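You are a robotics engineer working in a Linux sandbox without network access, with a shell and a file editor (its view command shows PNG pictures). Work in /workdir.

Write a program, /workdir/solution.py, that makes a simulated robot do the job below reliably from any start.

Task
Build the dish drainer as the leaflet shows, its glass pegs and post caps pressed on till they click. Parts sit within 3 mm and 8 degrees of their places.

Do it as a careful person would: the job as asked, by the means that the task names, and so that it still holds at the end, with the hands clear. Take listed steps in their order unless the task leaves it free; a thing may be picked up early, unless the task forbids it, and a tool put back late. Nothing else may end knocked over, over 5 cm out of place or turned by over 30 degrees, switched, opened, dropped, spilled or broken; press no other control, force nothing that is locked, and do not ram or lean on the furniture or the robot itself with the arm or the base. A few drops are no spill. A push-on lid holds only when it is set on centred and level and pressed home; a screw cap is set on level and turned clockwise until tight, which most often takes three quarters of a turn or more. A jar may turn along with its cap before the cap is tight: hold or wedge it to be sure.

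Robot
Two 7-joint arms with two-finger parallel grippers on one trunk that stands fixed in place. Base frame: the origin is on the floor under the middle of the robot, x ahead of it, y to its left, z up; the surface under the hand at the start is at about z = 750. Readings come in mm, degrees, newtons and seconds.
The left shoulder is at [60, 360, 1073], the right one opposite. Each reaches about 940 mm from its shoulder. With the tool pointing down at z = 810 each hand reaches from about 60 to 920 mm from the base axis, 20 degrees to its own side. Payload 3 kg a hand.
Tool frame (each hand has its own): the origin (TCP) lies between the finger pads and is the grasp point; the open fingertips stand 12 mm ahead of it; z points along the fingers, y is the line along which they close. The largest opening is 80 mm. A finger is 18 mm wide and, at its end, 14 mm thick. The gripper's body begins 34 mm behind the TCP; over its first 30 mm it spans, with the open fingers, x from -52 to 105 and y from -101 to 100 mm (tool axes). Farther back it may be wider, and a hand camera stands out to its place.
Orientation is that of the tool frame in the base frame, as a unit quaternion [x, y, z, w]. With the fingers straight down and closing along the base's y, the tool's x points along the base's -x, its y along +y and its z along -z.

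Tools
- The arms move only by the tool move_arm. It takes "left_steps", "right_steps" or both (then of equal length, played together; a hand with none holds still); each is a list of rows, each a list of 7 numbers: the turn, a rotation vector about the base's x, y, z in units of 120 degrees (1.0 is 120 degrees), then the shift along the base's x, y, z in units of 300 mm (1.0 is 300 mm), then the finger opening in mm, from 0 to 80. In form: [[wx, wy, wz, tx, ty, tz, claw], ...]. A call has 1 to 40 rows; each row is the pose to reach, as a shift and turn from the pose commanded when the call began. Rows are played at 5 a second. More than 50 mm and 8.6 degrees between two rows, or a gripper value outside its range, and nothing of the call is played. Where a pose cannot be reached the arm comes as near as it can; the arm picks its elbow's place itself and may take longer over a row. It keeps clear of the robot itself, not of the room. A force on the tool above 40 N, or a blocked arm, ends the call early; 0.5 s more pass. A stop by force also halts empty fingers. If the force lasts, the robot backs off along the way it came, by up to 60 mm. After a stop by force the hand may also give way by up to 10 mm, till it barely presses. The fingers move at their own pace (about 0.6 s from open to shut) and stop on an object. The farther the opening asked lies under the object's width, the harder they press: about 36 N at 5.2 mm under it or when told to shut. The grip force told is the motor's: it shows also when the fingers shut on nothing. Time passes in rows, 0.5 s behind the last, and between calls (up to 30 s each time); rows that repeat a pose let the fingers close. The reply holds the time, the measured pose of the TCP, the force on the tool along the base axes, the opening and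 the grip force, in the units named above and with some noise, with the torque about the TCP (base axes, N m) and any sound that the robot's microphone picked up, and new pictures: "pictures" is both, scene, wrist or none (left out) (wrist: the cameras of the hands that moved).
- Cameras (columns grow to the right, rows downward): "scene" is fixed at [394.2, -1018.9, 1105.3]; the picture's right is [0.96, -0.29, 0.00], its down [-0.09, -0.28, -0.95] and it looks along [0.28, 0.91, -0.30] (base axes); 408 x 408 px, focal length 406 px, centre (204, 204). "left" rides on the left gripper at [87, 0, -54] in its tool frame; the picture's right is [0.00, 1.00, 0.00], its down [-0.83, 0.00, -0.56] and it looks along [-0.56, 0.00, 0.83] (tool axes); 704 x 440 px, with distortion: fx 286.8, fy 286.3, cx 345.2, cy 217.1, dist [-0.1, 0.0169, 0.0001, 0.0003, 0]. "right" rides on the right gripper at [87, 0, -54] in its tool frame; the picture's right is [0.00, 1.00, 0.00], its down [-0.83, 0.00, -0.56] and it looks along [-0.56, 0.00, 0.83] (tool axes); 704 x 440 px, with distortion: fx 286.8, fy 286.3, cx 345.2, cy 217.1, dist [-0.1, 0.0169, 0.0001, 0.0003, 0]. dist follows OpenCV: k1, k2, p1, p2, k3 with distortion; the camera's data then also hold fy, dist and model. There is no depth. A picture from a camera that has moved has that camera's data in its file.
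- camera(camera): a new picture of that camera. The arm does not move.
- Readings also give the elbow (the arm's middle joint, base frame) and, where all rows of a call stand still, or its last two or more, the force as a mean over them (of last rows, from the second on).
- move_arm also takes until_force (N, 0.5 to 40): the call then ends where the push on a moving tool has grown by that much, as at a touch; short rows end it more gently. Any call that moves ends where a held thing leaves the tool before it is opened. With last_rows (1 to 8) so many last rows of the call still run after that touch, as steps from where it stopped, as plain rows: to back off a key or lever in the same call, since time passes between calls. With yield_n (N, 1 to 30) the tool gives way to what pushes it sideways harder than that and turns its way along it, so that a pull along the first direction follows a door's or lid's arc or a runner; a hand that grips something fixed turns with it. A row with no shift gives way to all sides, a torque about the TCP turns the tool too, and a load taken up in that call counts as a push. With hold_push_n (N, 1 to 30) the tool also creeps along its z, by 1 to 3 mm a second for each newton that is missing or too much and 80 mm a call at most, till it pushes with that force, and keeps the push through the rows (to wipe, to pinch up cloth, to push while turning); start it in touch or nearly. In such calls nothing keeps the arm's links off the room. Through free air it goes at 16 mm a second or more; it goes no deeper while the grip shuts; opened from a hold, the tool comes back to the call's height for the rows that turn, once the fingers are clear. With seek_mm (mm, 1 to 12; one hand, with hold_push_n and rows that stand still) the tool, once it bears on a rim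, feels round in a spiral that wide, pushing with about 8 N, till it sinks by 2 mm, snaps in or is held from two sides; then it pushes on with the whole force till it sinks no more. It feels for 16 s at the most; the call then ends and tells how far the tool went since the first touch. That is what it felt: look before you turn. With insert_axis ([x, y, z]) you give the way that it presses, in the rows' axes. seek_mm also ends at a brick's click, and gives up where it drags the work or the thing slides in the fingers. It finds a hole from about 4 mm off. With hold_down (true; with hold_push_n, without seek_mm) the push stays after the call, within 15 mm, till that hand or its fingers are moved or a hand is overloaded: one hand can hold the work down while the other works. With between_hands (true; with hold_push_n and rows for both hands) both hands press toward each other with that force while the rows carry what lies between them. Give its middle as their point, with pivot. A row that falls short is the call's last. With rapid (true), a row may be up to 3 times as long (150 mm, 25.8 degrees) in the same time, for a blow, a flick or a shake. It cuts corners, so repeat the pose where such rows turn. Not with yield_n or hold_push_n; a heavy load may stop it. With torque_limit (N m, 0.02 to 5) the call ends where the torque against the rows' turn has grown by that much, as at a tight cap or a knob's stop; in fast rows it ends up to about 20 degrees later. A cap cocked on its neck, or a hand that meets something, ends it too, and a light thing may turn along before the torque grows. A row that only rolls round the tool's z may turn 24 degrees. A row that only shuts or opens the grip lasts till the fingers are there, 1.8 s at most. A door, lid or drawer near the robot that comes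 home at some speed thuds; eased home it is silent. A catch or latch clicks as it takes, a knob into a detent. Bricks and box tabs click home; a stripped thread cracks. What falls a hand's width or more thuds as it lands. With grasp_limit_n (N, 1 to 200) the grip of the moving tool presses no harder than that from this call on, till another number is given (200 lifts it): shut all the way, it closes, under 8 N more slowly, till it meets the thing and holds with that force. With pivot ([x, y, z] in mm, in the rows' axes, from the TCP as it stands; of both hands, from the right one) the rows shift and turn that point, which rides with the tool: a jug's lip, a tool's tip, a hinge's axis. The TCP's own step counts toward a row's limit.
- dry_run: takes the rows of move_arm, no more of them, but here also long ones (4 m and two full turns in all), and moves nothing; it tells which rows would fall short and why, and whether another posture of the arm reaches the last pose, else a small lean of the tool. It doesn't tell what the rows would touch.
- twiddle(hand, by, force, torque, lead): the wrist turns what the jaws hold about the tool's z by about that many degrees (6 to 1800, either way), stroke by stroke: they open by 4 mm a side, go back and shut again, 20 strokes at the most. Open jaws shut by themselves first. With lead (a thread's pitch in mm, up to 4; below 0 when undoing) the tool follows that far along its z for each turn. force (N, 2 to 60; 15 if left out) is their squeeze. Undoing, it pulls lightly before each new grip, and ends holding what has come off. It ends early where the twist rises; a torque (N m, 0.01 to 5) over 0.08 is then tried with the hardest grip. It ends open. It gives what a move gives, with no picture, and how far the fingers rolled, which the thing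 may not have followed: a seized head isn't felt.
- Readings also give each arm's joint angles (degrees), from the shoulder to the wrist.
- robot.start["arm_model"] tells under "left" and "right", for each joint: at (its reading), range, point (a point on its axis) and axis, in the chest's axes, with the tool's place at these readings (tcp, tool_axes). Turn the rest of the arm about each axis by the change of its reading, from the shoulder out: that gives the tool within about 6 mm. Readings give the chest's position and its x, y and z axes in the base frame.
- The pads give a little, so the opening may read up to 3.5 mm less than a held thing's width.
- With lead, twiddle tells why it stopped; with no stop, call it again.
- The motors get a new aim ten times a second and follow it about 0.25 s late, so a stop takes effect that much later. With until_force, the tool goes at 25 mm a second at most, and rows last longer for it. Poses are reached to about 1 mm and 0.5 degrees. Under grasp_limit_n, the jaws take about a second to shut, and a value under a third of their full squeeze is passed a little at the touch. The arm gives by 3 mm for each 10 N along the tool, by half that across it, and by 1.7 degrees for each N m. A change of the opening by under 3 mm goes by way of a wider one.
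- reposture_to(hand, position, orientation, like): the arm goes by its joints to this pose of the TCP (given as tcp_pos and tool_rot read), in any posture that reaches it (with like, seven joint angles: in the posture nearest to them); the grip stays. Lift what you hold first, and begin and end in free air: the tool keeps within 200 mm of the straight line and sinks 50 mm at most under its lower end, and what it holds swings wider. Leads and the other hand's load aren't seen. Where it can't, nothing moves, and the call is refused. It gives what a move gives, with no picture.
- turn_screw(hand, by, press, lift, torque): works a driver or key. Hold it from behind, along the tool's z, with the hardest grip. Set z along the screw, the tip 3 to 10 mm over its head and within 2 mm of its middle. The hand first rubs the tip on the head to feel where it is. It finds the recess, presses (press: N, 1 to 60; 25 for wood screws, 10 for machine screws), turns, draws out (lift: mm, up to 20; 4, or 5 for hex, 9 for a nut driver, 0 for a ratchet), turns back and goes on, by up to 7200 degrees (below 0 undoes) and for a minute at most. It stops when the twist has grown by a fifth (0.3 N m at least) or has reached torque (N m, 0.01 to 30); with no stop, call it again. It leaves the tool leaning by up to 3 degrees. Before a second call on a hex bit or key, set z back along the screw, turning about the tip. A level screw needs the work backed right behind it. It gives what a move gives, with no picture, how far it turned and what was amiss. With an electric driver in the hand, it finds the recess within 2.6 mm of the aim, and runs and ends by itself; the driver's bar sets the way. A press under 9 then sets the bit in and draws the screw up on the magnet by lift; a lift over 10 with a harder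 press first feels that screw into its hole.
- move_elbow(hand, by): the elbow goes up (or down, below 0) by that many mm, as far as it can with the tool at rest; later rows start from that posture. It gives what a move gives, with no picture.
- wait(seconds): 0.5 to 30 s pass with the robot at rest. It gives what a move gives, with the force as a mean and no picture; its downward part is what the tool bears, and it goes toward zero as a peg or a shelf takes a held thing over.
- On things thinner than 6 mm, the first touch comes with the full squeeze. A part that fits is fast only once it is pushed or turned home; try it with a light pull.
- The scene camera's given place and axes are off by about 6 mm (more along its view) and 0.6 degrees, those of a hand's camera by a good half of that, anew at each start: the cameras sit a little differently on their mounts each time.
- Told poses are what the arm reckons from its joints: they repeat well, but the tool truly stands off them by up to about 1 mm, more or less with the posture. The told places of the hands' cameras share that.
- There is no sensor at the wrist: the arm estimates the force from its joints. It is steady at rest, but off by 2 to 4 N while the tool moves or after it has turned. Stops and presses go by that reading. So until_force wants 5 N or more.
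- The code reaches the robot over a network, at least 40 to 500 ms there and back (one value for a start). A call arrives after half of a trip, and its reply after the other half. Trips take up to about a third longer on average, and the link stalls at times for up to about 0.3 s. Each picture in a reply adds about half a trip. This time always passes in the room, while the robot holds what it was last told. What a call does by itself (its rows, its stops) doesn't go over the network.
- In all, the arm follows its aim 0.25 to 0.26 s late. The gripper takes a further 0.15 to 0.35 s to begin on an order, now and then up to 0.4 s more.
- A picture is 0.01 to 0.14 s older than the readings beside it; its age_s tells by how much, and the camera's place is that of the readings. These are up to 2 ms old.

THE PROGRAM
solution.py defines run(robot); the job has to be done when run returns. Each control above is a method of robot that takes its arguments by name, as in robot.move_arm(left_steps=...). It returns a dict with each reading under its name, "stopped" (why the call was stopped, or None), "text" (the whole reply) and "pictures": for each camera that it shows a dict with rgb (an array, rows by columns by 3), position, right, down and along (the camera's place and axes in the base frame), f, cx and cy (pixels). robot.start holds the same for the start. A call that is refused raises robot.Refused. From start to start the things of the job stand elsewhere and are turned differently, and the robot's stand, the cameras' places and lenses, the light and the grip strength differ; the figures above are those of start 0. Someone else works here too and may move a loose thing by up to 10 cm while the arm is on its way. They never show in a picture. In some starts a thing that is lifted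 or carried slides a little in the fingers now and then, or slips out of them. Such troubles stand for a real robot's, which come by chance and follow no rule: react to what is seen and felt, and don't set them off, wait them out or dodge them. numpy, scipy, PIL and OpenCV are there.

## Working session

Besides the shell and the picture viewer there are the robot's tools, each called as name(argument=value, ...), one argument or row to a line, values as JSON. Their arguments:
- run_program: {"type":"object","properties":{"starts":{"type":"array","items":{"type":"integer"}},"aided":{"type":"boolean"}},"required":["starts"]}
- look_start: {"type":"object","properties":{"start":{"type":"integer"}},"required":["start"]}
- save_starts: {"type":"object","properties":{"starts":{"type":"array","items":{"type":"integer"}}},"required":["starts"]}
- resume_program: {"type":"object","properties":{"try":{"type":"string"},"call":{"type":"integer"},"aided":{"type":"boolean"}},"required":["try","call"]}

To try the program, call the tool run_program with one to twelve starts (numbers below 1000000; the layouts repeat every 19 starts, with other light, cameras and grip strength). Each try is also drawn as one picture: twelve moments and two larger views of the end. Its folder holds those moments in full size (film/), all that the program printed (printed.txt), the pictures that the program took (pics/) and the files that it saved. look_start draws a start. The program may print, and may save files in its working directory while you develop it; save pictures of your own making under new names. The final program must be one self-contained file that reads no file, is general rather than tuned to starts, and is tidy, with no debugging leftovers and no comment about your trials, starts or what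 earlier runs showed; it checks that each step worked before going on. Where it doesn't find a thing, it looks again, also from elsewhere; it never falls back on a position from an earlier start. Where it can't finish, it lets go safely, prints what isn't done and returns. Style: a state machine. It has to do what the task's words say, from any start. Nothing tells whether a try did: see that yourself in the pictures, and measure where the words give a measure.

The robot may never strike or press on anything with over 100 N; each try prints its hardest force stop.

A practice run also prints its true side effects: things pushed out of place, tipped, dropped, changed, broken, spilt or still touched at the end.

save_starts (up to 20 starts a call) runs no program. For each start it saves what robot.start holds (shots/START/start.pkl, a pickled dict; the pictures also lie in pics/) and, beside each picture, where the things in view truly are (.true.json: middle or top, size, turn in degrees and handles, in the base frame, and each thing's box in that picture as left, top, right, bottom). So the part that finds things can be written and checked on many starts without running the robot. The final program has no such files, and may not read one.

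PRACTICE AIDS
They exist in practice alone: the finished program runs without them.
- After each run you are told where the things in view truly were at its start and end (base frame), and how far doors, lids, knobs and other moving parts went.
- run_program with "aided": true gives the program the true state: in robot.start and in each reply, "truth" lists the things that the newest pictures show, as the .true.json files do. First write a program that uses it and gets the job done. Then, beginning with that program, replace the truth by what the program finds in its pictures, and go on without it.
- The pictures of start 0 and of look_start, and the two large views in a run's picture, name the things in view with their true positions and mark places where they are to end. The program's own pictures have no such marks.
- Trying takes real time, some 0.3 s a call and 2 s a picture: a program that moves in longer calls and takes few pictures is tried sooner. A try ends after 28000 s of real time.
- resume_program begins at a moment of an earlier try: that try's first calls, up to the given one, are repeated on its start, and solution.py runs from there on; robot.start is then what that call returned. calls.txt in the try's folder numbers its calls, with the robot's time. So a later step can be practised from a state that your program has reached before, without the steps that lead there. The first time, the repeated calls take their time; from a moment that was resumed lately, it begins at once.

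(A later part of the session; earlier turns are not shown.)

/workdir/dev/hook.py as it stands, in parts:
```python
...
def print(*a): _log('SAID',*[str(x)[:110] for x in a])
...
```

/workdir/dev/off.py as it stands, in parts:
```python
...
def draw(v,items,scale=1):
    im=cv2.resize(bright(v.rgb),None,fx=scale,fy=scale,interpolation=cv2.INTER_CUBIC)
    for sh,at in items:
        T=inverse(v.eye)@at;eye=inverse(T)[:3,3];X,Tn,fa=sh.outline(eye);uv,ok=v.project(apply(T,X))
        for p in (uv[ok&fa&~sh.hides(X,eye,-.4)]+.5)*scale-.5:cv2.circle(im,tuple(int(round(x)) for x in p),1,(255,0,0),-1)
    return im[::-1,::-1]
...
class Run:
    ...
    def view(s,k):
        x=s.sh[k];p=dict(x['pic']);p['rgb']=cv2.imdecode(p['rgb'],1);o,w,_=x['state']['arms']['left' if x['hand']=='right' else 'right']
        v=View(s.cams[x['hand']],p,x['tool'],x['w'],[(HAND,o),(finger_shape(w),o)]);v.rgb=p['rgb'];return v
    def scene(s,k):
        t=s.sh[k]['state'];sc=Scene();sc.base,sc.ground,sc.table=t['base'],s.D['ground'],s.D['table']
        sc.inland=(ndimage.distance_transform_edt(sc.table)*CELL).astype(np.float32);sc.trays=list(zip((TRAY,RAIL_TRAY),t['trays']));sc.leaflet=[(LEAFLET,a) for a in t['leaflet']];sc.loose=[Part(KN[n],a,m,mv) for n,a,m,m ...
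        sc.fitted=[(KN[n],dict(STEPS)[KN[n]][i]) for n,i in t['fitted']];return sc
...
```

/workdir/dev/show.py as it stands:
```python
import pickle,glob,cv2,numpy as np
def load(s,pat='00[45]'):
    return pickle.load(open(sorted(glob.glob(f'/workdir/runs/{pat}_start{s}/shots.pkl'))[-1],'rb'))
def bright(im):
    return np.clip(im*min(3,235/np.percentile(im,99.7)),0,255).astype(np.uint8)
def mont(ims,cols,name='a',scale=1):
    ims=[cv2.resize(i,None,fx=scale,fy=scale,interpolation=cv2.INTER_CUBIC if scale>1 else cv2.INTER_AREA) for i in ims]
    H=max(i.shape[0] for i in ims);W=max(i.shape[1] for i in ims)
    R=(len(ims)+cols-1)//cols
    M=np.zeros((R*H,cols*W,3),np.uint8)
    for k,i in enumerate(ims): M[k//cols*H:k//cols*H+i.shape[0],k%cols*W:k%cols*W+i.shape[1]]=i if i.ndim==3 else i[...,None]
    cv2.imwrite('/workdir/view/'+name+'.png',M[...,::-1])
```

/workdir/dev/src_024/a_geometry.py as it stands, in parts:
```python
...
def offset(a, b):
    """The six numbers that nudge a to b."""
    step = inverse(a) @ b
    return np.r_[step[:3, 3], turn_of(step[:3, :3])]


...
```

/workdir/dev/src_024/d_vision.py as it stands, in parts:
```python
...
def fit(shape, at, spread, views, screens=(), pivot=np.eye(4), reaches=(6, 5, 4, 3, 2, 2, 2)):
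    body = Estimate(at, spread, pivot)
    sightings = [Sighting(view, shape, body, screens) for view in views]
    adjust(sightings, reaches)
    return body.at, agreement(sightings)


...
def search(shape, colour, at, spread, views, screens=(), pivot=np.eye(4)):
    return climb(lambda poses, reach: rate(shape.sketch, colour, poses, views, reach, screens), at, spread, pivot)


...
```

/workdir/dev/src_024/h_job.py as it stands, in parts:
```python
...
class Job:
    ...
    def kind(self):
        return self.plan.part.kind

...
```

```bash
cd /workdir && sed -n '/^class Part/,$p' src/e_scene.py
```

```text
class Part:
    kind: Kind
    at: np.ndarray
    merit: float = 0.0
    moves: int = 0              # how often it has been set down elsewhere
    failed: tuple = ()          # poses of the tool that did not get it
    origin: np.ndarray = None   # where it was lost, while it is doubtful that this is it

    @property
    def centre(self):
        return (self.at @ self.kind.middle)[:3, 3]

    @property
    def tilt(self):
        return angle(self.at[:3, 2], UP)

    @property
    def pivot(self):
        """The frame at its middle that is level, with x along its length."""
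        length = self.at[:3, 2] if self.kind.is_round else self.at[:3, 0]
        return inverse(self.at) @ flat(*self.centre, np.degrees(np.arctan2(length[1], length[0])))

    def overlaps(self, other):
        points = apply(inverse(other.at) @ self.at, self.kind.hull.skin(6))
        return other.kind.hull.holds(points, 2).mean() > 0.2

    def pierces(self, other):
        if norm(self.centre - other.centre) > self.kind.shape.bounds[1] + other.kind.shape.bounds[1]:
            return False
        return other.kind.shape.holds(apply(inverse(other.at) @ self.at, self.kind.shape.skin(3)), -4).any()

    @property
    def is_fallen_post(self):
        return self.kind is POST and abs(self.at[2, 2]) < 0.9

    def shown_in(self, views):
        """The views that show it best; of a rail, one end will do."""
        return best_views(views, self.centre) or views * (self.kind in RAILS)

    def rating(self, shape, views, screens):
        """A function that rates poses near its own, by edges that are sought within so many pixels."""
        views = self.shown_in(views)
        if self.is_fallen_post:
            return lambda poses, reach: rate_posts(poses, views, 0.6 * reach, screens)
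        return lambda poses, reach: rate(shape, self.kind.colour, poses, views, reach, screens)

    def searched(self, views, spread, screens):
        """The part at the best rated pose round about."""
        at = climb(self.rating(self.kind.shape.sketch, views, screens), self.at, spread, self.pivot)
        return Part(self.kind, at, self.rating(self.kind.shape, views, screens)([at], 2)[0])

    def fitted(self, views, spread, screens):
        """The part with its edges drawn onto those of the pictures."""
        at, quality = fit_closely(self.kind.shape, self.at, spread, self.shown_in(views), screens, self.pivot)
        return Part(self.kind, at, (quality + self.rating(self.kind.shape, views, screens)([at], 2)[0]) / 2)

    def shaken(self, views, spread, screens, count):
        """The best of so many fits that begin round about."""
        draws = np.vstack([np.zeros(6), np.random.default_rng(count).normal(size=(count, 6)) * spread])
        starts = self.at @ self.pivot @ nudges(draws) @ inverse(self.pivot)
        return likeliest(Part(self.kind, at).fitted(views, spread, screens) for at in starts)

    def slid(self, views, screens):
        """A long thin part at the best rated place along its own length, whichever way round."""
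        ways = sorted(range(-46, 47, 2), key=abs)
        if self.kind in RAILS:
            steps = [(along, 0, 0, roll, 0, 0) for along in ways if along % 6 == 0 for roll in range(0, 360, 15)]
        elif self.kind in (POST, PEG) and self.tilt > 20:
            steps = [(0, 0, along, flip, 0, 0) for along in ways for flip in (0, 180)]
        else:
            return self
        poses = self.at @ self.kind.middle @ nudges(np.array(steps)) @ inverse(self.kind.middle)
        poses = poses[self.kind.is_round | (poses[:, 2, 2] > -0.1)]
        return Part(self.kind, poses[self.rating(self.kind.shape, views, screens)(poses, 3).argmax()])

    def refined(self, views, spread, screens):
        """The part as the pictures show it, from a rough pose."""
        rough = self.searched(views, spread, screens)
        slid = rough.slid(views, screens)
        return (rough if slid is rough else slid.searched(views, spread, screens)).fitted(views, spread, screens)

    def levelled(self, relief):
        """The part in the nearest square posture, resting on what is under it."""
        up, middle = self.at[2, :3], self.kind.middle
        square = up * (np.abs(up) == np.abs(up).max())
        if self.kind.is_round:
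            square = up * ((0, 0, 1) if abs(up[2]) > 0.7 else (1, 1, 0))
        at = self.at @ middle @ pose(rotation=swing(square, up)) @ inverse(middle)
        return Part(self.kind, shifted(at, relief.depth(apply(at, self.kind.shape.skin(5)), [0])[0] * UP))

    def settled(self, views, screens):
        """The part resting squarely, unless the pictures clearly show it propped on something."""
        square = self.fitted(views, self.kind.slack(False), screens)
        if square.merit > 0.9:
            return square
        spread = self.kind.slack(True)
        propped = square.searched(views, spread, screens).fitted(views, spread, screens)
        propped.merit -= 0.04
        return likeliest([square, propped])


def standing(relief, spot):
    """The poses in which a round part can stand near a spot."""
    places = np.mgrid[-100:101:2.5, -100:101:2.5].reshape(2, -1).T
    places = spot[:2] + places[np.argsort(norm(places))]
    levels = relief.height(places, [4])[0]
    return nudges(np.c_[places, levels, np.zeros((len(places), 3))][levels < TABLE + 25])


def bridging(kind, relief, spot):
    """The poses in which a rod can lie or lean near a spot, on whatever is under it."""
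    along, pitches, poses = np.linspace(-0.5, 0.5, 25) * kind.size[2], np.radians(np.arange(-70, 71, 2)), []
    over = 12 + np.outer(np.cos(pitches), np.arange(-12, 13)).round().astype(int)
    lifts = (kind.size[0] / 2 * np.cos(pitches)[:, None] - np.outer(np.sin(pitches), along)).astype(np.float32)
    grid = np.mgrid[-126:127:9, -125:126:2.5, :1].reshape(3, -1).T
    for yaw in range(0, 360, 8):
        places = apply(flat(*spot, yaw), grid)
        under = relief.height(places[:, None] + np.outer(along, turn((0, 0, yaw))[:, 0]), [2.5])[0]
        levels = (under[:, over] + lifts).max(-1)
        lowest = (levels == ndimage.minimum_filter1d(levels, 21)) & (levels < TABLE + 110) & (np.abs(pitches) < 1.2)
        place, pitch = np.nonzero(lowest & ((grid[:, :1] % 18 == 0) | (np.abs(pitches) > 0.4)))
        middles = nudges(np.c_[places[place, :2], levels[place, pitch], np.outer(0 * place + yaw, UP)])
        poses.append(middles @ nudges(np.outer(90 - np.degrees(pitches[pitch]), (0, 0, 0, 0, 1, 0))))
    return np.concatenate(poses) @ inverse(kind.middle)


def distinct(kind, poses, merits, count):
    """The best rated ones of many poses of a rod that do not share a line."""
    found = []
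    while len(poses) and len(found) < count:
        found.append(Part(kind, poses[merits.argmax()], merits.max()))
        apart = norm(apply_each(inverse(found[-1].at) @ poses, np.outer((0, 80), UP))[..., :2]).max(1) > 12
        poses, merits = poses[apart], merits[apart]
    return found


def leaning_in(cup):
    """The poses in which a post can lean in the cup, either way up."""
    feet = [radius * turn((0, 0, yaw))[0] for yaw in range(120, 241, 30) for radius in (8, 16)]
    leans = [pose(foot + 7 * UP, swing(UP, (16, 0, 81) - foot)) @ POST.middle @ posture @ inverse(POST.middle)
             for foot in feet for posture in (UPRIGHT, INVERTED)]
    return np.concatenate([cup @ flat(0, 0, 0, yaw) @ leans for yaw in range(0, 360, 6)])


def likeliest(parts):
    return max(parts, key=lambda part: part.merit)


def best_of(rivals, views, screens):
    """The best settled one of several rough poses of a part."""
    rivals = sorted(rivals, key=lambda part: -part.merit)[:3]
    return likeliest(part.settled(views, screens) for part in rivals)


class Scene:
    """The table, the things that stay where they are, the drainer so far, and the loose parts."""

    def __init__(self):
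        self.base = None
        self.ground = self.table = None
        self.inland = None          # how far each spot lies from the table's edges
        self.trays, self.leaflet = [], []
        self.loose = []
        self.ruled_out = []         # what looked like a part from afar, and is none
        self.doubted = []           # spots at which a part seemed to be gone
        self.fitted = []            # (kind, seat)
        self.hauled = np.zeros(3)   # how far the drainer has been slid from its place

    def parts(self, without=None):
        """The loose and the fitted parts, as (kind, pose)."""
        return ([(part.kind, part.at) for part in self.loose if part is not without]
                + [(kind, self.base @ seat) for kind, seat in self.fitted])

    def bodies(self, without=None, hulls=False):
        """All that stands on the table, as (shape, pose)."""
        parts = [(kind.hull if hulls else kind.shape, at) for kind, at in self.parts(without)]
        return [(BASE, self.base), *self.trays, *self.leaflet, *parts]

    def relief(self, without=None, more=()):
        return Relief(self.ground, [*self.bodies(without, hulls=True), *more])

    def when_due(self, kind):
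        """The scene as it will be once the steps before this kind's are done."""
        later, earlier = copy.copy(self), KINDS[:KINDS.index(kind)]
        later.loose = [part for part in self.loose if part.kind not in earlier]
        later.fitted = self.fitted + [(other, seat) for other in earlier for seat in self.open_seats(other)]
        return later

    @property
    def due(self):
        """The kind of part whose turn it is."""
        return next((kind for kind in KINDS if self.open_seats(kind)), None)

    def open_seats(self, kind):
        return [seat for seat in dict(STEPS)[kind] if not any(seat is taken for _, taken in self.fitted)]

    def stock(self, kind):
        return [part for part in self.loose if part.kind is kind]

    def missing(self, kind):
        return len(self.open_seats(kind)) - len(self.stock(kind))

    def is_certain(self):
        """Whether all parts are found, each either clearly seen or standing as it came packed."""
        clear = [part.merit > CLEAR or part.kind in PACKED and part.tilt < 3 for part in self.loose]
        return all(clear) and not any(map(self.missing, KINDS))

    def find_base(self, views):
        """Look for the base all over the table."""
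        tries = []
        for x, y, yaw in patches(colour_map(views, "green", TABLE + FLOOR), 300, 190, 1, range(0, 180, 3)):
            tries += [search(BASE, None, flat(x, y, TABLE, yaw + k), (4, 4, 0, 0, 0, 1.5), views) for k in (0, 180)]
        if not tries:
            return False
        best = tries[rate(BASE, None, tries, views, 2).argmax()]
        at, quality = fit(BASE, best, (5, 5, 0, 0, 0, 2), views)
        if quality > 0.35:
            self.base = at
        return quality > 0.35

    def track_base(self, views, more=()):
        """Follow the drainer, which slides easily, and tie the other hand's views to the first one by it."""
        if not views:
            return False
        frame = Shape()
        frame.join(BASE, np.eye(4))
        for kind, seat in self.fitted:
            if kind in FRAME:
                frame.join(kind.shape, seat)
        screens = [body for body in self.bodies()[1:] if body[0] not in [kind.shape for kind in FRAME]] + list(more)
        for reach, least in ((0, 0.5), (5, 0.5), (12, 0.5), (0, 0.4)):
            spread = (reach, reach, 0, 0, 0, reach / 3)
            at = search(frame, None, self.base, spread, views, screens) if reach else self.base
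            body = Estimate(flat(*at[:2, 3], TABLE, heading(at)), (3, 3, 0.7, 0.1, 0.1, 1))
            errors = [FIXED] + [VIEW_ERROR if view.camera is views[0].camera else ARM_ERROR for view in views[1:]]
            sightings = [Sighting(view, frame, body, screens, Estimate(view.tool, error))
                         for view, error in zip(views, errors)]
            adjust(sightings)
            self.quality = [agreement([s]) for s in sightings]
            if agreement(sightings) > least:
                self.base = body.at
                for sighting in sightings:
                    sighting.view.tool = sighting.tool.at
                return True
        return False

    def seat_pose(self, kind, seat, views, more=()):
        """Where a part belongs now; the tips of the posts that it goes on are looked up, as posts have some play."""
        at = self.base @ seat
        posts = [self.base @ place for other, place in self.fitted if other is POST
                 and kind.hull.holds(apply(inverse(seat), [[*place[:2, 3], seat[2, 3] + 1]]), 0)[0]]
        if not posts:
            return at
        screens = [body for body in self.bodies() if body[0] is not POST.shape] + list(more)
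        seen = [fit(POST.shape, post, (0.3, 0.3, 0.3, 0.6, 0.6, 0), views, screens)[0] for post in posts]
        due, found = (apply_each(inverse(at) @ poses, POST.size[2] * UP[None])[:, 0] for poses in (posts, seen))
        yaw = np.degrees(np.cross(due, found)[:, 2].sum() / (np.sum(due[:, :2] ** 2) + 1))
        return at @ flat(*(found - due).mean(0)[:2], 0, yaw)

    def chart_room(self, views):
        """Find the table's edges, the wall with its window sill, the trays, the leaflet and the cloths."""
        wood = colour_map(views, "wood", TABLE)
        bare = ndimage.binary_opening(wood > 0.6, iterations=3)
        rows, columns = MAP_X[bare.sum(1) > 40, 0], MAP_Y[0, bare.sum(0) > 40]
        front, right, wall = rows.min(), columns.min(), columns.max()
        self.table = (MAP_X > front) & (MAP_Y > right) & (MAP_Y < wall)
        self.inland = (ndimage.distance_transform_edt(self.table) * CELL).astype(np.float32)
        self.ground = np.full(MAP_X.shape, TABLE)
        self.ground[(MAP_Y > wall - 55) & (MAP_X < front + 130)] = TABLE + 250
        self.ground[MAP_Y > wall] = TABLE + 2000

        self.trays = []
        spots = patches(colour_map(views, "grey", TABLE + PLATE) * self.table, 312, 208, 2, range(-30, 31, 3))
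        for shape, (x, y, yaw) in zip((TRAY, RAIL_TRAY), sorted(spots, key=lambda spot: -spot[1])):
            self.trays.append((shape, search(shape, "grey", flat(x, y, TABLE, yaw), (8, 8, 0, 0, 0, 2), views)))
        self.refit_trays(views)

        covered = np.nan_to_num(1 - wood, nan=1) * (MAP_X > front + 380)
        tries = [flat(x, y, TABLE, yaw) for x in np.arange(380, 560, 5) + front
                 for y in np.arange(right + 210, wall - 210, 10) for yaw in range(-20, 21, 2)]
        sheet, around = np.mgrid[4:40:8, -200:201:20, :1], np.mgrid[-36:0:8, -200:201:20, :1]
        beside = np.mgrid[-10:30:2, -222:223:444, :1]
        merit = 0
        for points, weight in ((sheet, 2), (around, -1), (beside, -0.5)):
            cells = (apply_each(np.array(tries), points.reshape(3, -1).T)[..., :2] - Relief.ORIGIN) / CELL
            merit = merit + weight * sample(covered, cells[..., ::-1]).mean(1)
        at = search(LEAFLET, None, tries[merit.argmax()] @ LEAFLET_LEAN, (3, 8, 0, 0, 0, 1), views,
                    pivot=inverse(LEAFLET_LEAN))
        self.leaflet = [(LEAFLET, at)]

        for colour in ("blue", "yellow"):
            cloth = ndimage.binary_closing(colour_map(views, colour, TABLE + 12) * self.table > 0.5, iterations=4)
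            inside = ndimage.distance_transform_edt(ndimage.binary_opening(cloth, iterations=3)) * CELL
            self.ground = np.maximum(self.ground, TABLE + np.minimum(4 * inside, 25))

    def refit_trays(self, views):
        screens = [(part.kind.hull, part.at) for part in self.loose]
        self.trays = [(shape, fit(shape, at, (5, 5, 0, 0, 0, 2), views, screens)[0]) for shape, at in self.trays]

    def lookalikes(self, kind):
        """The leaflet and the known parts that could pass for this kind by their colour."""
        colours = (kind.colour, "cream") if kind is POST else (kind.colour,)
        return self.leaflet + [(other.shape, at) for other, at in self.parts() if other.colour in colours]

    def guesses(self, kind, views, count):
        """Rough poses of a kind of part, from where its colour shows."""
        relief = Relief(self.ground, [(BASE, self.base), *self.trays])
        open_ground = ndimage.binary_dilation(self.table, iterations=1 if kind.is_round else 30)
        open_ground &= (self.ground < TABLE + 500) & ~footprint(*self.leaflet[0], 0)
        screens = self.lookalikes(kind)
        if kind.colour == "green":
            open_ground &= ~footprint(BASE, self.base, 3)
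        for posture in kind.postures:
            length, width, height = kind.extent(posture)
            chart = open_ground * np.minimum(*(colour_map(views, kind.trace, TABLE + 5 + share * height, screens)
                                               for share in (0.25, 0.8)))
            yaws = [0] if abs(length - width) < 1 else range(0, 180, 45 if length < 30 > width else 3)
            for x, y, yaw in patches(chart, length, width, count, yaws, self.table):
                level = min(relief.height((x, y), [0])[0], TABLE + 25)
                ends_differ = posture is LYING and length < 150
                for more in range(0, 360, 90 if kind in (CAP, HOOP) else 180) if ends_differ else [0]:
                    yield kind.resting(posture, x, y, level, yaw + more)

    def resting_parts(self, kind, views, poses):
        """The likeliest parts that the pictures show at some rough poses."""
        screens, found = self.bodies(), []
        rough = [Part(kind, at).searched(views, kind.slack(False), screens) for at in poses]
        rough.sort(key=lambda part: -part.merit)
        while rough and len(found) < self.missing(kind) + 2:
            rivals = [part for part in rough if norm(part.centre - rough[0].centre) < 15]
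            found.append(best_of(rivals, views, screens))
            rough = [part for part in rough if part not in rivals]
        return self.weighed(found, views)

    def find(self, kind, views, spot=None, least=LIKELY, reach=np.inf):
        """Add the parts of a kind that the pictures show and that are not known yet; near a spot, in any pose."""
        packed = [Part(kind, at @ place) for shape, at in self.trays if shape is TRAY for place in PACKED.get(kind, ())]
        self._adopt([part.fitted(views, (2, 2, 0.3, 0, 0, 1), self.bodies()) for part in packed], SURE)
        if not (missing := self.missing(kind)):
            return
        for count in (missing + 5, missing + 25):
            found = self.resting_parts(kind, views, [at for at in self.guesses(kind, views, count)
                                                     if spot is None or norm(at[:2, 3] - spot[:2]) < reach])
            if reach < np.inf or sum(part.merit > CLEAR for part in found) >= missing:
                break
        doubtful = [part.centre for part in found[:missing] if part.merit < CLEAR]
        if spot is not None:
            doubtful = [spot] + [centre for centre in doubtful if norm((centre - spot)[:2]) > 130]
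        for centre in doubtful:
            found += self.tumbled(kind, views, centre)
        self._adopt([replace(part, origin=spot if part.merit < CLEAR else None) for part in found], least)

    def tumbled(self, kind, views, spot):
        """Parts that may have come to rest near a spot."""
        views = views if len(views) < 6 else best_views(views, spot, 6)
        known = self.lookalikes(kind) + [(BASE, self.base)] * (kind.colour == "green")
        floor = Relief(self.ground, [(BASE, self.base), *self.leaflet])
        cloud = Cloud(views, kind.trace, spot, known, floor, self.inland_at)
        poses = cloud.poses(kind.shape, 10) + [self.base @ seat for seat in self.open_seats(kind)]
        screens, relief = self.bodies(), self.relief()
        found = self.weighed([Part(kind, at).refined(views, kind.slack(True), screens) for at in poses], views)
        again = [part.refined(views, kind.slack(True), screens) for part in found[:4]]
        again += [part.levelled(relief).refined(views, kind.slack(False), screens) for part in found[:3]]
        found += self.weighed(again, views)
        return found + (self.dull_posts(views, spot) if kind is POST and likeliest(found).merit < 0.75 else [])

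    def dull_posts(self, views, spot):
        """Posts near a spot that their colour does not give away: steel mirrors what is round it."""
        screens, relief = self.bodies(), self.relief()
        poses = bridging(POST, relief, spot)
        lying = distinct(POST, poses, rate_posts(poses, views, 2.2, screens), 20)
        lying = self.weighed([part.slid(views, screens).refined(views, ALONG_ROD, screens) for part in lying], views)
        for kept in (4, 2):
            lying = self.weighed([part.shaken(views, ALONG_ROD, screens, 24 // kept) for part in lying[:kept]], views)
        poses = standing(relief, spot)
        merits = np.concatenate([rate(POST.shape.sketch, None, some, views, 3) for some in batches(poses)])
        upright = [part.fitted(views, POST.slack(False), screens) for part in distinct(POST, poses, merits, 6)]
        upright = [likeliest(upright).shaken(views, (1.5, 1.5, 1, 0, 0, 0), screens, 6)]
        for poses in [leaning_in(at) for kind, at in self.parts() if kind is CUP]:
            best = poses[np.argsort(-rate_posts(poses, views, 2, []))[:20]]
            upright.append(likeliest(Part(POST, at).fitted(views, (2, 2, 2, 3, 3, 3), screens) for at in best))
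        return lying + self.weighed(upright, views)

    def inland_at(self, points):
        return sample(self.inland, (points[..., :2] - Relief.ORIGIN)[..., ::-1] / CELL)

    def in_cup(self, part):
        """Whether a part is a post that stands in the cup."""
        middles = [apply(inverse(at), part.centre) - 63 * UP for kind, at in self.parts() if kind is CUP]
        return part.kind is POST and abs(part.at[2, 2]) > 0.9 and any(norm(way * (1, 1, 4)) < 22 for way in middles)

    def weighed(self, parts, views):
        """The parts, the likeliest first, with less merit where they float, would fall, sink in or cross another."""
        floor, relief = Relief(0 * self.ground + TABLE, [(BASE, self.base)]), self.relief()
        others = [Part(*entry) for entry in self.parts()]
        compass = np.transpose([turn((0, 0, yaw))[0] for yaw in range(0, 360, 10)])
        for part in parts:
            if self.in_cup(part):
                part.merit -= 0.06
                continue
            if part.is_fallen_post:
                halves = [apply(part.at, [point for point in POST.shape.skin(5) if (point[2] - 50) * way > 0])
                          for way in (-1, 1)]
                misfits = [(-relief.depth(half, [1.25])[0], max(self.floor_at(half) - half[:, 2])) for half in halves]
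                part.merit -= 0.01 * np.clip(np.max(misfits) - 1, 0, 5)
            elif part.kind is POST:
                lengthwise = rate_posts([part.at], best_views(views, part.centre), 1.2, self.bodies())[0]
                part.merit -= max((part.merit if part.tilt > 12 else 0.25) - lengthwise, 0) / 2
            points = apply(part.at, part.kind.hull.skin(5))
            gaps = points[:, 2] - relief.height(points, [2.5, 5]) + 100 * (self.inland_at(points) == 0)
            afloat = gaps[0].min()
            overhang = -((points[gaps[1] < max(afloat, 0) + 6] - part.centre) @ compass).max(0).min()
            sunk = floor.height(part.centre, [0])[0] - part.centre[2] + min(part.kind.size) / 2
            crossed = any(part.pierces(other) or other.pierces(part) for other in others)
            part.merit -= 0.02 * max(afloat - 4, 0) + 0.04 * max(sunk - 3, 0) + np.clip(overhang / 100, 0, 0.15)
            part.merit -= 0.15 * crossed + 0.3 * (self.inland_at(part.centre) == 0)
        return sorted(parts, key=lambda part: -part.merit)

    def reviewed(self, part, views):
        """A known part as close pictures show it, whichever way up it turns out to be."""
        kind, rest = part.kind, copy.copy(self)
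        rest.loose = [other for other in self.loose if other is not part]
        screens, spread = rest.bodies(), kind.slack(part.tilt % 90 > 1)
        rivals = [part.fitted(views, spread, screens), part.searched(views, spread, screens).settled(views, screens)]
        if kind in (CAP, CUP) and likeliest(rivals).merit < 0.85:
            level = part.centre[2] - kind.extent(part.at)[2] / 2
            rough = [Part(kind, kind.resting(posture, *part.centre[:2], level, yaw)) for posture in kind.postures
                     for yaw in (range(0, 360, 45) if posture is LYING else [0])]
            rivals.append(best_of([one.searched(views, kind.slack(False), screens) for one in rough], views, screens))
        if kind in (POST, PEG) and part.tilt > 20:
            rivals = rest.weighed([*rivals, part.refined(views, spread, screens)], views)
            if rivals[0].merit < 0.8 and len(views) > 1:
                rivals += [one for one in rest.tumbled(kind, views, part.centre) if norm(one.centre - part.centre) < 60]
                rivals += rest.weighed([likeliest(rivals).shaken(views, ALONG_ROD, screens, 30)], views)
        return likeliest(rivals)

    def displaced(self, views, but):
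        """Another loose part that ought to show well in the pictures and does not, if there is one."""
        for part in self.loose:
            if part is not but and all(norm(part.centre - spot) > 10 for spot in self.doubted):
                screens, points = self.bodies(part), apply(part.at, part.kind.hull.skin(8))
                near = [view for view in views
                        if distance(view.eye, part.at) < 350 and view.shows(points, screens) > 0.7]
                if near and part.fitted(near, (1.5,) * 6, screens).merit < 0.33:
                    self.doubted.append(part.centre)
                    return part
        return None

    def _adopt(self, parts, least):
        """Take on the likeliest of the parts, unless another one is in their place."""
        self.tried = parts
        for part in sorted(parts, key=lambda part: -part.merit):
            known = [Part(kind, at) for kind, at in self.parts() if not (kind is CUP and self.in_cup(part))]
            known += self.ruled_out * bool(part.merit < CLEAR)
            if part.merit > least and self.missing(part.kind) and not any(part.overlaps(other) for other in known):
                self.loose.append(part)

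    def off_base(self, points):
        """How far points lie outside the base."""
        return (np.abs(apply(inverse(self.base), points)[..., :2]) - (150, 95)).max(-1)

    def floor_at(self, points):
        return TABLE + FLOOR * (self.off_base(points) < -5)

    def seat_of(self, part):
        """The open seat that a part sits in, if any."""
        for seat in self.open_seats(part.kind):
            due = nearest_alike(part.kind, self.base @ seat, part.at)
            miss = offset(due @ part.kind.middle, part.at @ part.kind.middle)
            if norm(miss[:3]) < 2.5 and norm(miss[3:]) < 4:
                return seat
        return None

    def topmost(self, kind, seat):
        """The fitted part that has to come off first if this one is to come off."""
        for other, place in self.fitted:
            if kind in FRAME and KINDS.index(other) > KINDS.index(kind) and (seat[:2, 3] * place[:2, 3] >= 0).all():
                return self.topmost(other, place)
        return kind, seat

    def mark_fitted(self, part, seat):
        self.loose.remove(part)
        self.fitted.append((part.kind, seat))

    def mark_loose(self, kind, seat):
        self.fitted = [entry for entry in self.fitted if entry[1] is not seat]
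        self.loose.append(Part(kind, self.base @ seat))
        return self.loose[-1]
```

```bash
cd /workdir && export OMP_NUM_THREADS=1 && cat > dev/t207.py <<'E'
from off import *
R=Run('024_start207');sc=R.scene(8);shape,at0=sc.trays[0]
for k in [5,6,7,8,9,10,11,12,13,14,15,16,17,21,22,23,24,25,26,27,28,29,30,41,42]:
    v=R.view(k);s=R.scene(k);scr=[(p.kind.hull,p.at) for p in s.loose]
    a=search(shape,None,at0,(10,10,0,0,0,1),[v],scr);a,q=fit(shape,a,(3,3,0,0,0,1),[v],scr)
    print(k,R.sh[k]['tag'],offset(at0,a)[[0,1,5]],round(q,2))
ims=[draw(R.view(k),[(shape,at0)]+[(p.kind.shape,p.at) for p in sc.loose]) for k in (8,10,11,12)]
cv2.imwrite('/workdir/view/a.png',np.vstack([np.hstack(ims[:2]),np.hstack(ims[2:])])[...,::-1])
E
cd dev && python t207.py
```

```text
5 survey [0. 0. 0.] 0.0
6 survey [29.14  0.91  0.33] 0.41
7 survey [-0.66  1.02 -0.16] 0.74
8 inspect [-2.01 -0.9   0.03] 0.88
9 inspect [-1.5  -1.07 -0.04] 0.92
10 grasp [-1.15 -0.97  0.06] 0.88
11 look_round [-0.44 -1.1  -0.03] 0.85
12 look_round [-0.77 -0.04 -0.05] 0.91
13 look_round [-0.51  0.51  0.03] 0.83
14 look_round [-0.4  -1.01 -0.05] 0.79
15 inspect [-2.17 -1.14  0.05] 0.87
16 inspect [-1.14 -0.86  0.02] 0.93
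17 grasp [-1.33 -0.93 -0.  ] 0.85
21 inspect [-8.2  -0.89 -0.12] 0.85
22 inspect [-8.41 -1.15 -0.14] 0.93
23 look_round [-9.28 -1.39 -0.08] 0.91
24 look_round [-9.4   0.4  -0.11] 0.9
25 look_round [-7.5   0.38 -0.04] 0.88
26 look_round [-7.53 -1.21 -0.21] 0.88
27 inspect [-8.03 -1.18 -0.13] 0.86
28 inspect [-8.46 -1.15 -0.11] 0.88
29 look_round [-8.71 -1.28 -0.05] 0.9
30 look_round [-8.45  0.45 -0.19] 0.92
41 look_round [-8.76 -0.74 -0.16] 0.88
42 look_round [-8.78 -0.54 -0.19] 0.9
```

View /workdir/view/a.png

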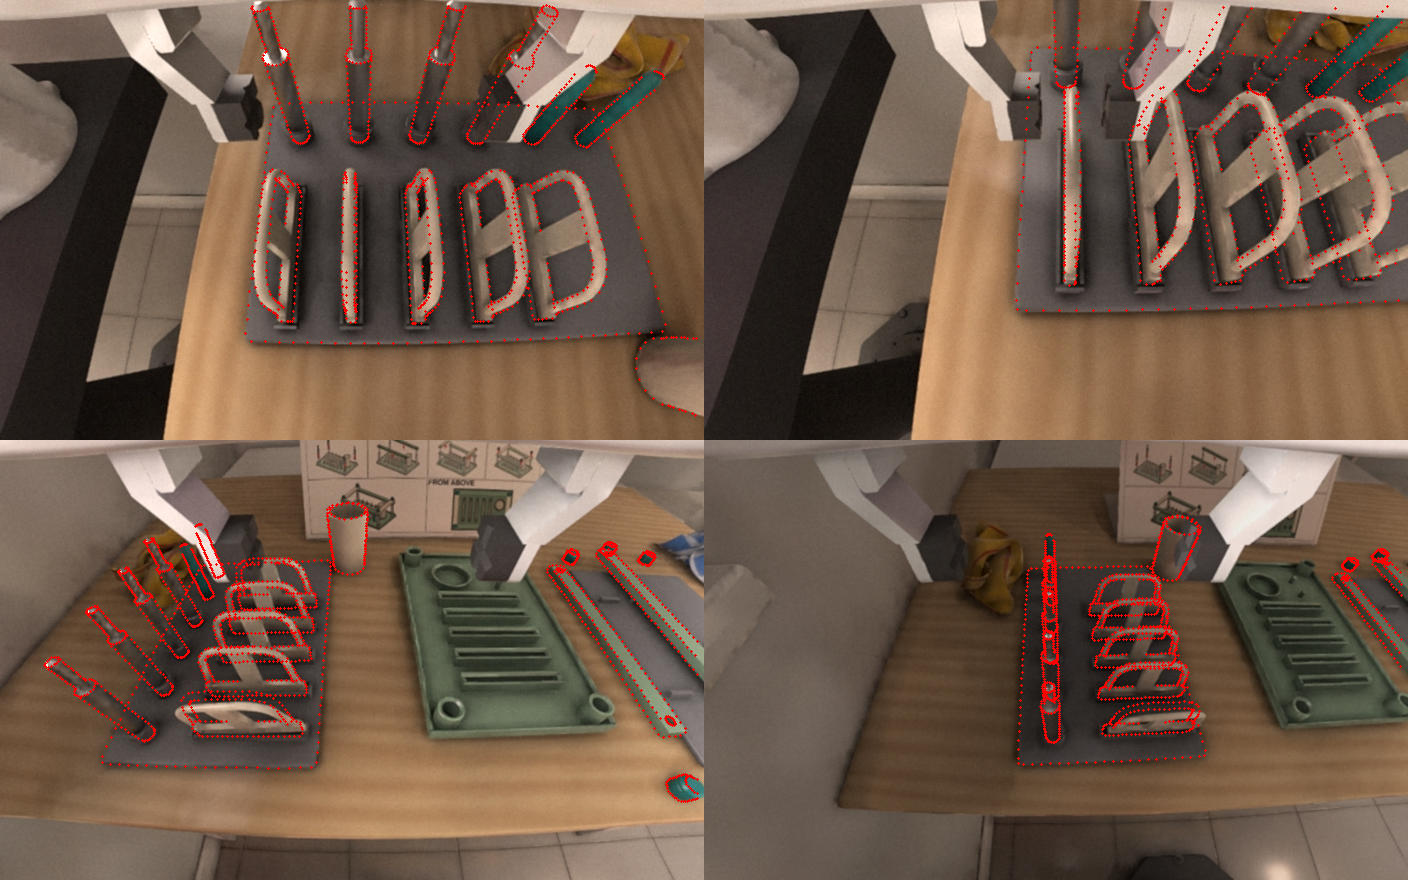

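```bash
cd /workdir; awk '$1>123 && $1<150' runs/024_start207/trace.txt | cut -c1-260; grep -v "^   !" runs/024_start207/log.txt | sed -n 60,130p | grep -E "SAID|look_round|search" | cut -c1-150
```

```text
123.20 inspect l 2 [383.8 264.8 899.5] err [0.2 0.1 0.2] [-0.1 0.1 -0.0] F [-1.0 -1.3 0.2] w 79.70 q (10 -17 7 168 16 28 95) {'pictures': 'wrist'} 
125.70 grasp l 2 [383.9 265.1 899.8] err [0.0 0.0 0.0] [0.0 0.0 0.0] F [-0.7 -1.5 0.2] w 22.60 q (10 -17 7 168 16 28 95)  
126.90 grasp l 3 [374.3 257.2 860.7] err [-0.2 -0.4 0.7] [0.0 -0.1 -0.2] F [-0.5 -0.6 -0.9] w 22.60 q (13 -10 7 169 21 19 92)  
127.90 grasp l 2 [374.1 256.8 861.4] err [-0.1 0.1 -0.3] [-0.1 0.1 -0.0] F [-0.8 -0.6 -0.7] w 22.60 q (13 -10 7 169 21 19 92) {'pictures': 'wrist'} 
130.50 grasp l 10 [374.3 257.2 823.7] err [0.5 -0.2 -0.1] [-0.0 0.0 -0.3] F [0.4 -0.9 0.9] w 22.60 q (16 0 6 168 31 11 84) {'until_force': 8} 
131.90 grasp l 4 [374.3 257.2 820.2] err [-0.1 -0.1 0.5] [0.0 -0.0 0.2] F [-1.2 1.1 0.0] w 22.60 q (16 1 6 168 32 10 84) {'until_force': 6} 
133.50 grasp l 3 [374.1 257.0 820.7] err [1.5 -0.1 0.5] [0.0 -0.5 -0.2] F [3.4 0.7 0.4] w 5.30 q (16 1 6 168 32 10 83)  
135.10 grasp l 5 [375.6 256.9 846.2] err [-1.8 0.6 -1.0] [-0.0 0.5 0.3] F [-0.5 -0.7 -0.1] w 5.30 q (14 -6 6 169 24 16 90)  
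142.50 carry l 31 [440.0 -6.6 857.0] err [-0.5 -0.2 0.6] [-0.1 -0.0 -0.3] F [-2.8 -1.6 -1.3] w 5.30 q (34 17 10 132 -6 31 -41)  
143.50 align l 2 [439.5 -6.7 857.6] err [0.0 0.2 -0.1] [0.1 -0.1 0.0] F [-2.3 -1.0 -1.6] w 5.30 q (34 17 10 132 -6 31 -41) {'pictures': 'wrist'} 
SAID Setback: a corner post has been moved
look_round #138-141 t1045 20s  missing (0 0 0 1 0 0 0) base (0.79 0.75 0.00 0.90) [0.1 -0.5 -0.3 -0.0]
search #142-149 t1098 14s  (post (422 363 818) 0 0.82) missing (0 0 0 0 0 0 0) base (0.86 0.88 0.89 0.87) [-0.2 0.6 0.1 -0.0]
SAID Setback: a plate hoop has been moved
look_round #157-160 t1180 9s  (hoop (495 259 795) 12 0.74) missing (0 0 0 0 0 0 0) base (0.85 0.79 0.86 0.81) [0.2 -0.2 0.1 -0.0]
SAID Setback: a corner post has been moved
look_round #163-166 t1214 37s  (post (519 365 817) 0 0.75) missing (0 0 0 0 0 0 0) base (0.82 0.70 0.00 0.86) [0.2 -0.2 -0.0 0.0]
SAID Setback: a corner post has been moved
look_round #169-172 t1267 7s  (post (415 364 817) 0 0.77) missing (0 0 0 0 0 0 0) base (0.77 0.72 0.00 0.84) [-0.2 -0.1 -0.1 -0.0]
SAID Setback: a glass peg is not where it was seen
look_round #190-193 t1436 8s  ( peg (556 364 798) 0 0.88) missing (0 0 0 0 0 0 0) base (0.83 0.43 0.00 0.88) [0.1 -0.4 0.0 -0.0]
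SAID Setback: a corner post is not where it was seen
look_round #206-209 t1547 20s  (post (453 364 816) 0 0.73) missing (0 0 0 0 0 0 0) base (0.69 0.69 0.00 0.74) [0.3 -1.1 0.1 -0.0]
```

```bash
cd /workdir && for x in "211 no short rail" "211 has been moved" "210 drainer is not" "209 stopped 18" "202 lies otherwise" "200 it has moved" "206 it has moved" "205 drainer is not"; do s=${x%% *}; echo "== $x"; grep -v "^   !" runs/024_start$s/log.txt | grep -B3 -A4 "${x#* }" | cut -c1-190; done
```

```text
== 211 no short rail
align #87-88 t765 2s (0.92 0.92 [0.1 0.1 -0.2] 0.83 0.83 [0.0 0.4 -0.7]) base (0.70 0.70) [-1.1 0.9 0.2 -0.1]
insert #89-90 t778 0s (True [0.4 -0.5 -0.0 -0.4 -0.2 0.3] 0)
verify #91-91 t784 0s (0.74 [0.3 0.3 -0.1 0.5 -0.5 -0.1]) base (0.59) [0.2 0.2 0.1 -0.1]
SAID Setback: no short rail is at hand
search #92-99 t834 11s  (rail (595 -321 772) 3 0.93) missing (0 0 0 0 0 0 0) base (0.67 0.68 0.67 0.68) [1.0 -1.2 -0.2 0.1]
choose  t834 3s  == short rail right 10.28 [595.1 -320.9 772.2] -> [657.5 -270.0 758.0] tilt 3 DOWN0 lean 0 0
inspect #100-101 t854 1s (0.89 [0.3 -0.3 -0.1 -1.7 0.1 -0.0])
grasp #102-102 t865 0s (0.79)
== 211 has been moved
insert #113-114 t992 0s (False [0.9 0.4 0.1 -0.1 -0.2 -0.0] 0)
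verify #115-115 t998 0s (0.78 [1.0 0.7 -0.3 1.2 -0.5 -0.3]) base (0.59) [-0.3 0.3 -0.0 0.0]
choose  t998 2s  == post cap right 5.16 [890.6 -388.8 758.8] -> [772.5 84.1 871.2] tilt 0 seat lean 30 30
SAID Setback: a post cap has been moved
inspect #116-117 t1018 1s (0.76 [-1.8 0.1 -0.4 0.0 0.0 -0.0])
look_round #118-121 t1035 7s  ( cap (879 -332 758) 0 0.81) missing (0 0 0 0 0 0 0) base (0.00 0.65 0.62 0.64) [0.0 1.4 -0.7 -0.0]
choose  t1035 2s  == post cap right 4.69 [878.7 -332.0 757.8] -> [772.3 85.1 870.7] tilt 0 seat lean 30 30
inspect #122-123 t1056 2s (0.76 [-1.9 0.2 0.1 0.0 0.0 -47.7])
== 210 drainer is not
choose  t916 2s  == post cap right 0.46 [726.1 -102.0 758.2] -> [486.7 96.0 871.6] tilt 0 seat lean 0 0
inspect #110-111 t933 2s (0.63 [-1.6 1.5 -0.5 0.0 0.0 -7.6])
grasp #112-112 t947 0s (0.62)
SAID Setback: the drainer is not where it was
align #113-117 t973 2s  base (0.62 0.73 0.63 0.63) [0.9 -1.6 -0.2 0.1]
align #118-119 t1000 2s (0.92 0.92 [-0.1 -0.1 -0.0] 0.86 0.87 [-1.5 0.5 -0.5]) base (0.52 0.57) [1.8 0.1 0.3 -0.1]
insert  t1006 0s (False [-0.1 0.7 0.5 -0.2 -0.1 0.0] 1)
verify #120-120 t1013 0s (0.77 [0.1 -0.2 -1.1 0.4 -0.0 -0.0]) base (0.57) [0.4 -0.2 -0.2 0.0]
== 209 stopped 18
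inspect #33-34 t264 1s (0.69 [0.6 -0.6 0.1 0.0 0.0 0.0])
grasp #35-35 t276 0s (0.61)
align #36-36 t280 0s (0.79 0.80 [-2.6 0.5 0.2]) base (0.66) [0.1 -0.4 0.0 -0.1]
SAID Setback: the plate hoop stopped 18 mm above its seat
insert  t287 0s (True [0.1 -0.1 17.5 0.1 0.1 -0.1] 0)
align #37-38 t301 2s (0.56 0.81 [4.0 15.3 0.2] 0.46 0.90 [3.9 16.5 -0.3]) base (0.68 0.75) [0.1 -0.1 -0.1 0.0]
insert  t306 0s (True [0.6 -0.5 0.7 -0.1 -0.2 0.1] 0)
verify #39-39 t312 0s (0.64 [0.1 0.2 -0.1 -0.2 -0.3 0.0]) base (0.68) [-0.2 0.1 0.2 0.1]
== 202 lies otherwise
grasp #22-22 t251 0s (0.67)
set_down #23-23 t267 0s (0.90 0.90 [-0.0 0.2 -0.1] -0.68)
choose  t271 3s  == post cap right 7.95 [840.1 -252.5 755.5] -> [545.1 -355.8 770.5] tilt 90 DOWN89 lean 0 15
SAID Setback: a post cap lies otherwise than it seemed
inspect #24-25 t289 2s (0.72 [-1.6 -7.1 8.1 -66.7 73.2 73.2])
choose  t289 1s  == plate hoop left 0.62 [665.6 392.7 794.5] -> [629.5 108.7 759.9] tilt 0 seat lean 0 0
inspect #26-27 t305 1s (0.77 [0.1 -0.1 -0.0 0.0 0.0 0.0])
grasp #28-28 t318 0s (0.75)
== 200 it has moved
verify #111-111 t890 0s (0.76 [0.1 0.6 -0.4 0.7 -0.2 0.0]) base (0.74) [0.2 -0.1 0.1 -0.1]
choose  t890 2s  == post cap right 1.22 [809.5 -460.8 757.5] -> [515.9 4.1 871.1] tilt 0 seat lean 0 0
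inspect #112-113 t899 1s (0.71 [-0.4 0.5 1.1 0.0 0.0 0.0])
SAID Setback: post cap: it has moved
grasp #114-114 t907 0s (0.11)
inspect #115-116 t912 2s (0.61 [0.0 0.3 -0.3 0.0 0.0 0.0])
grasp #117-117 t924 0s (0.15)
align #118-118 t932 1s (0.91 0.91 [-0.8 0.1 0.1]) base (0.73) [0.5 0.1 -0.2 0.0]
== 206 it has moved
verify #118-118 t999 0s (0.69 [-0.2 -1.0 -0.6 -0.6 -0.7 0.0]) base (0.56) [-0.2 -0.8 -0.4 0.1]
choose  t999 1s  == post cap right 1.39 [821.8 -359.5 757.6] -> [586.3 -17.0 870.5] tilt 0 seat lean 0 0
inspect #119-120 t1007 2s (0.66 [-0.6 0.1 -0.6 0.0 0.0 -0.0])
SAID Setback: post cap: it has moved
grasp #121-121 t1014 0s (0.29)
inspect #122-123 t1019 1s (0.70 [0.2 0.1 -0.1 -0.0 -0.0 -0.0])
grasp #124-124 t1030 0s (0.27)
align #125-125 t1036 0s (0.90 0.90 [-0.2 0.1 0.2]) base (0.62) [0.5 -0.2 0.6 -0.5]
== 205 drainer is not
choose  t146 1s  == plate hoop left 2.41 [716.6 241.5 794.5] -> [673.1 -48.9 760.1] tilt 0 seat lean 0 0
inspect #16-17 t159 1s (0.81 [0.6 0.5 -0.1 0.0 0.0 -0.1])
grasp #18-18 t173 0s (0.67)
SAID Setback: the drainer is not where it was
align #19-23 t193 2s  base (0.16 0.14 0.12 0.12) [21.8 51.4 -0.1 -0.2]
align #24-25 t212 2s (0.89 0.90 [0.3 -1.5 -0.2] 0.78 0.82 [0.5 1.7 -0.2]) base (0.91 0.63) [0.1 0.2 0.4 -0.0]
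insert  t219 0s (True [0.4 0.2 -1.9 0.4 -0.2 -0.0] 0)
verify #26-26 t225 0s (0.68 [-0.3 0.3 0.5 -0.0 0.2 0.0]) base (0.92) [-0.1 -0.2 -0.2 0.0]
```

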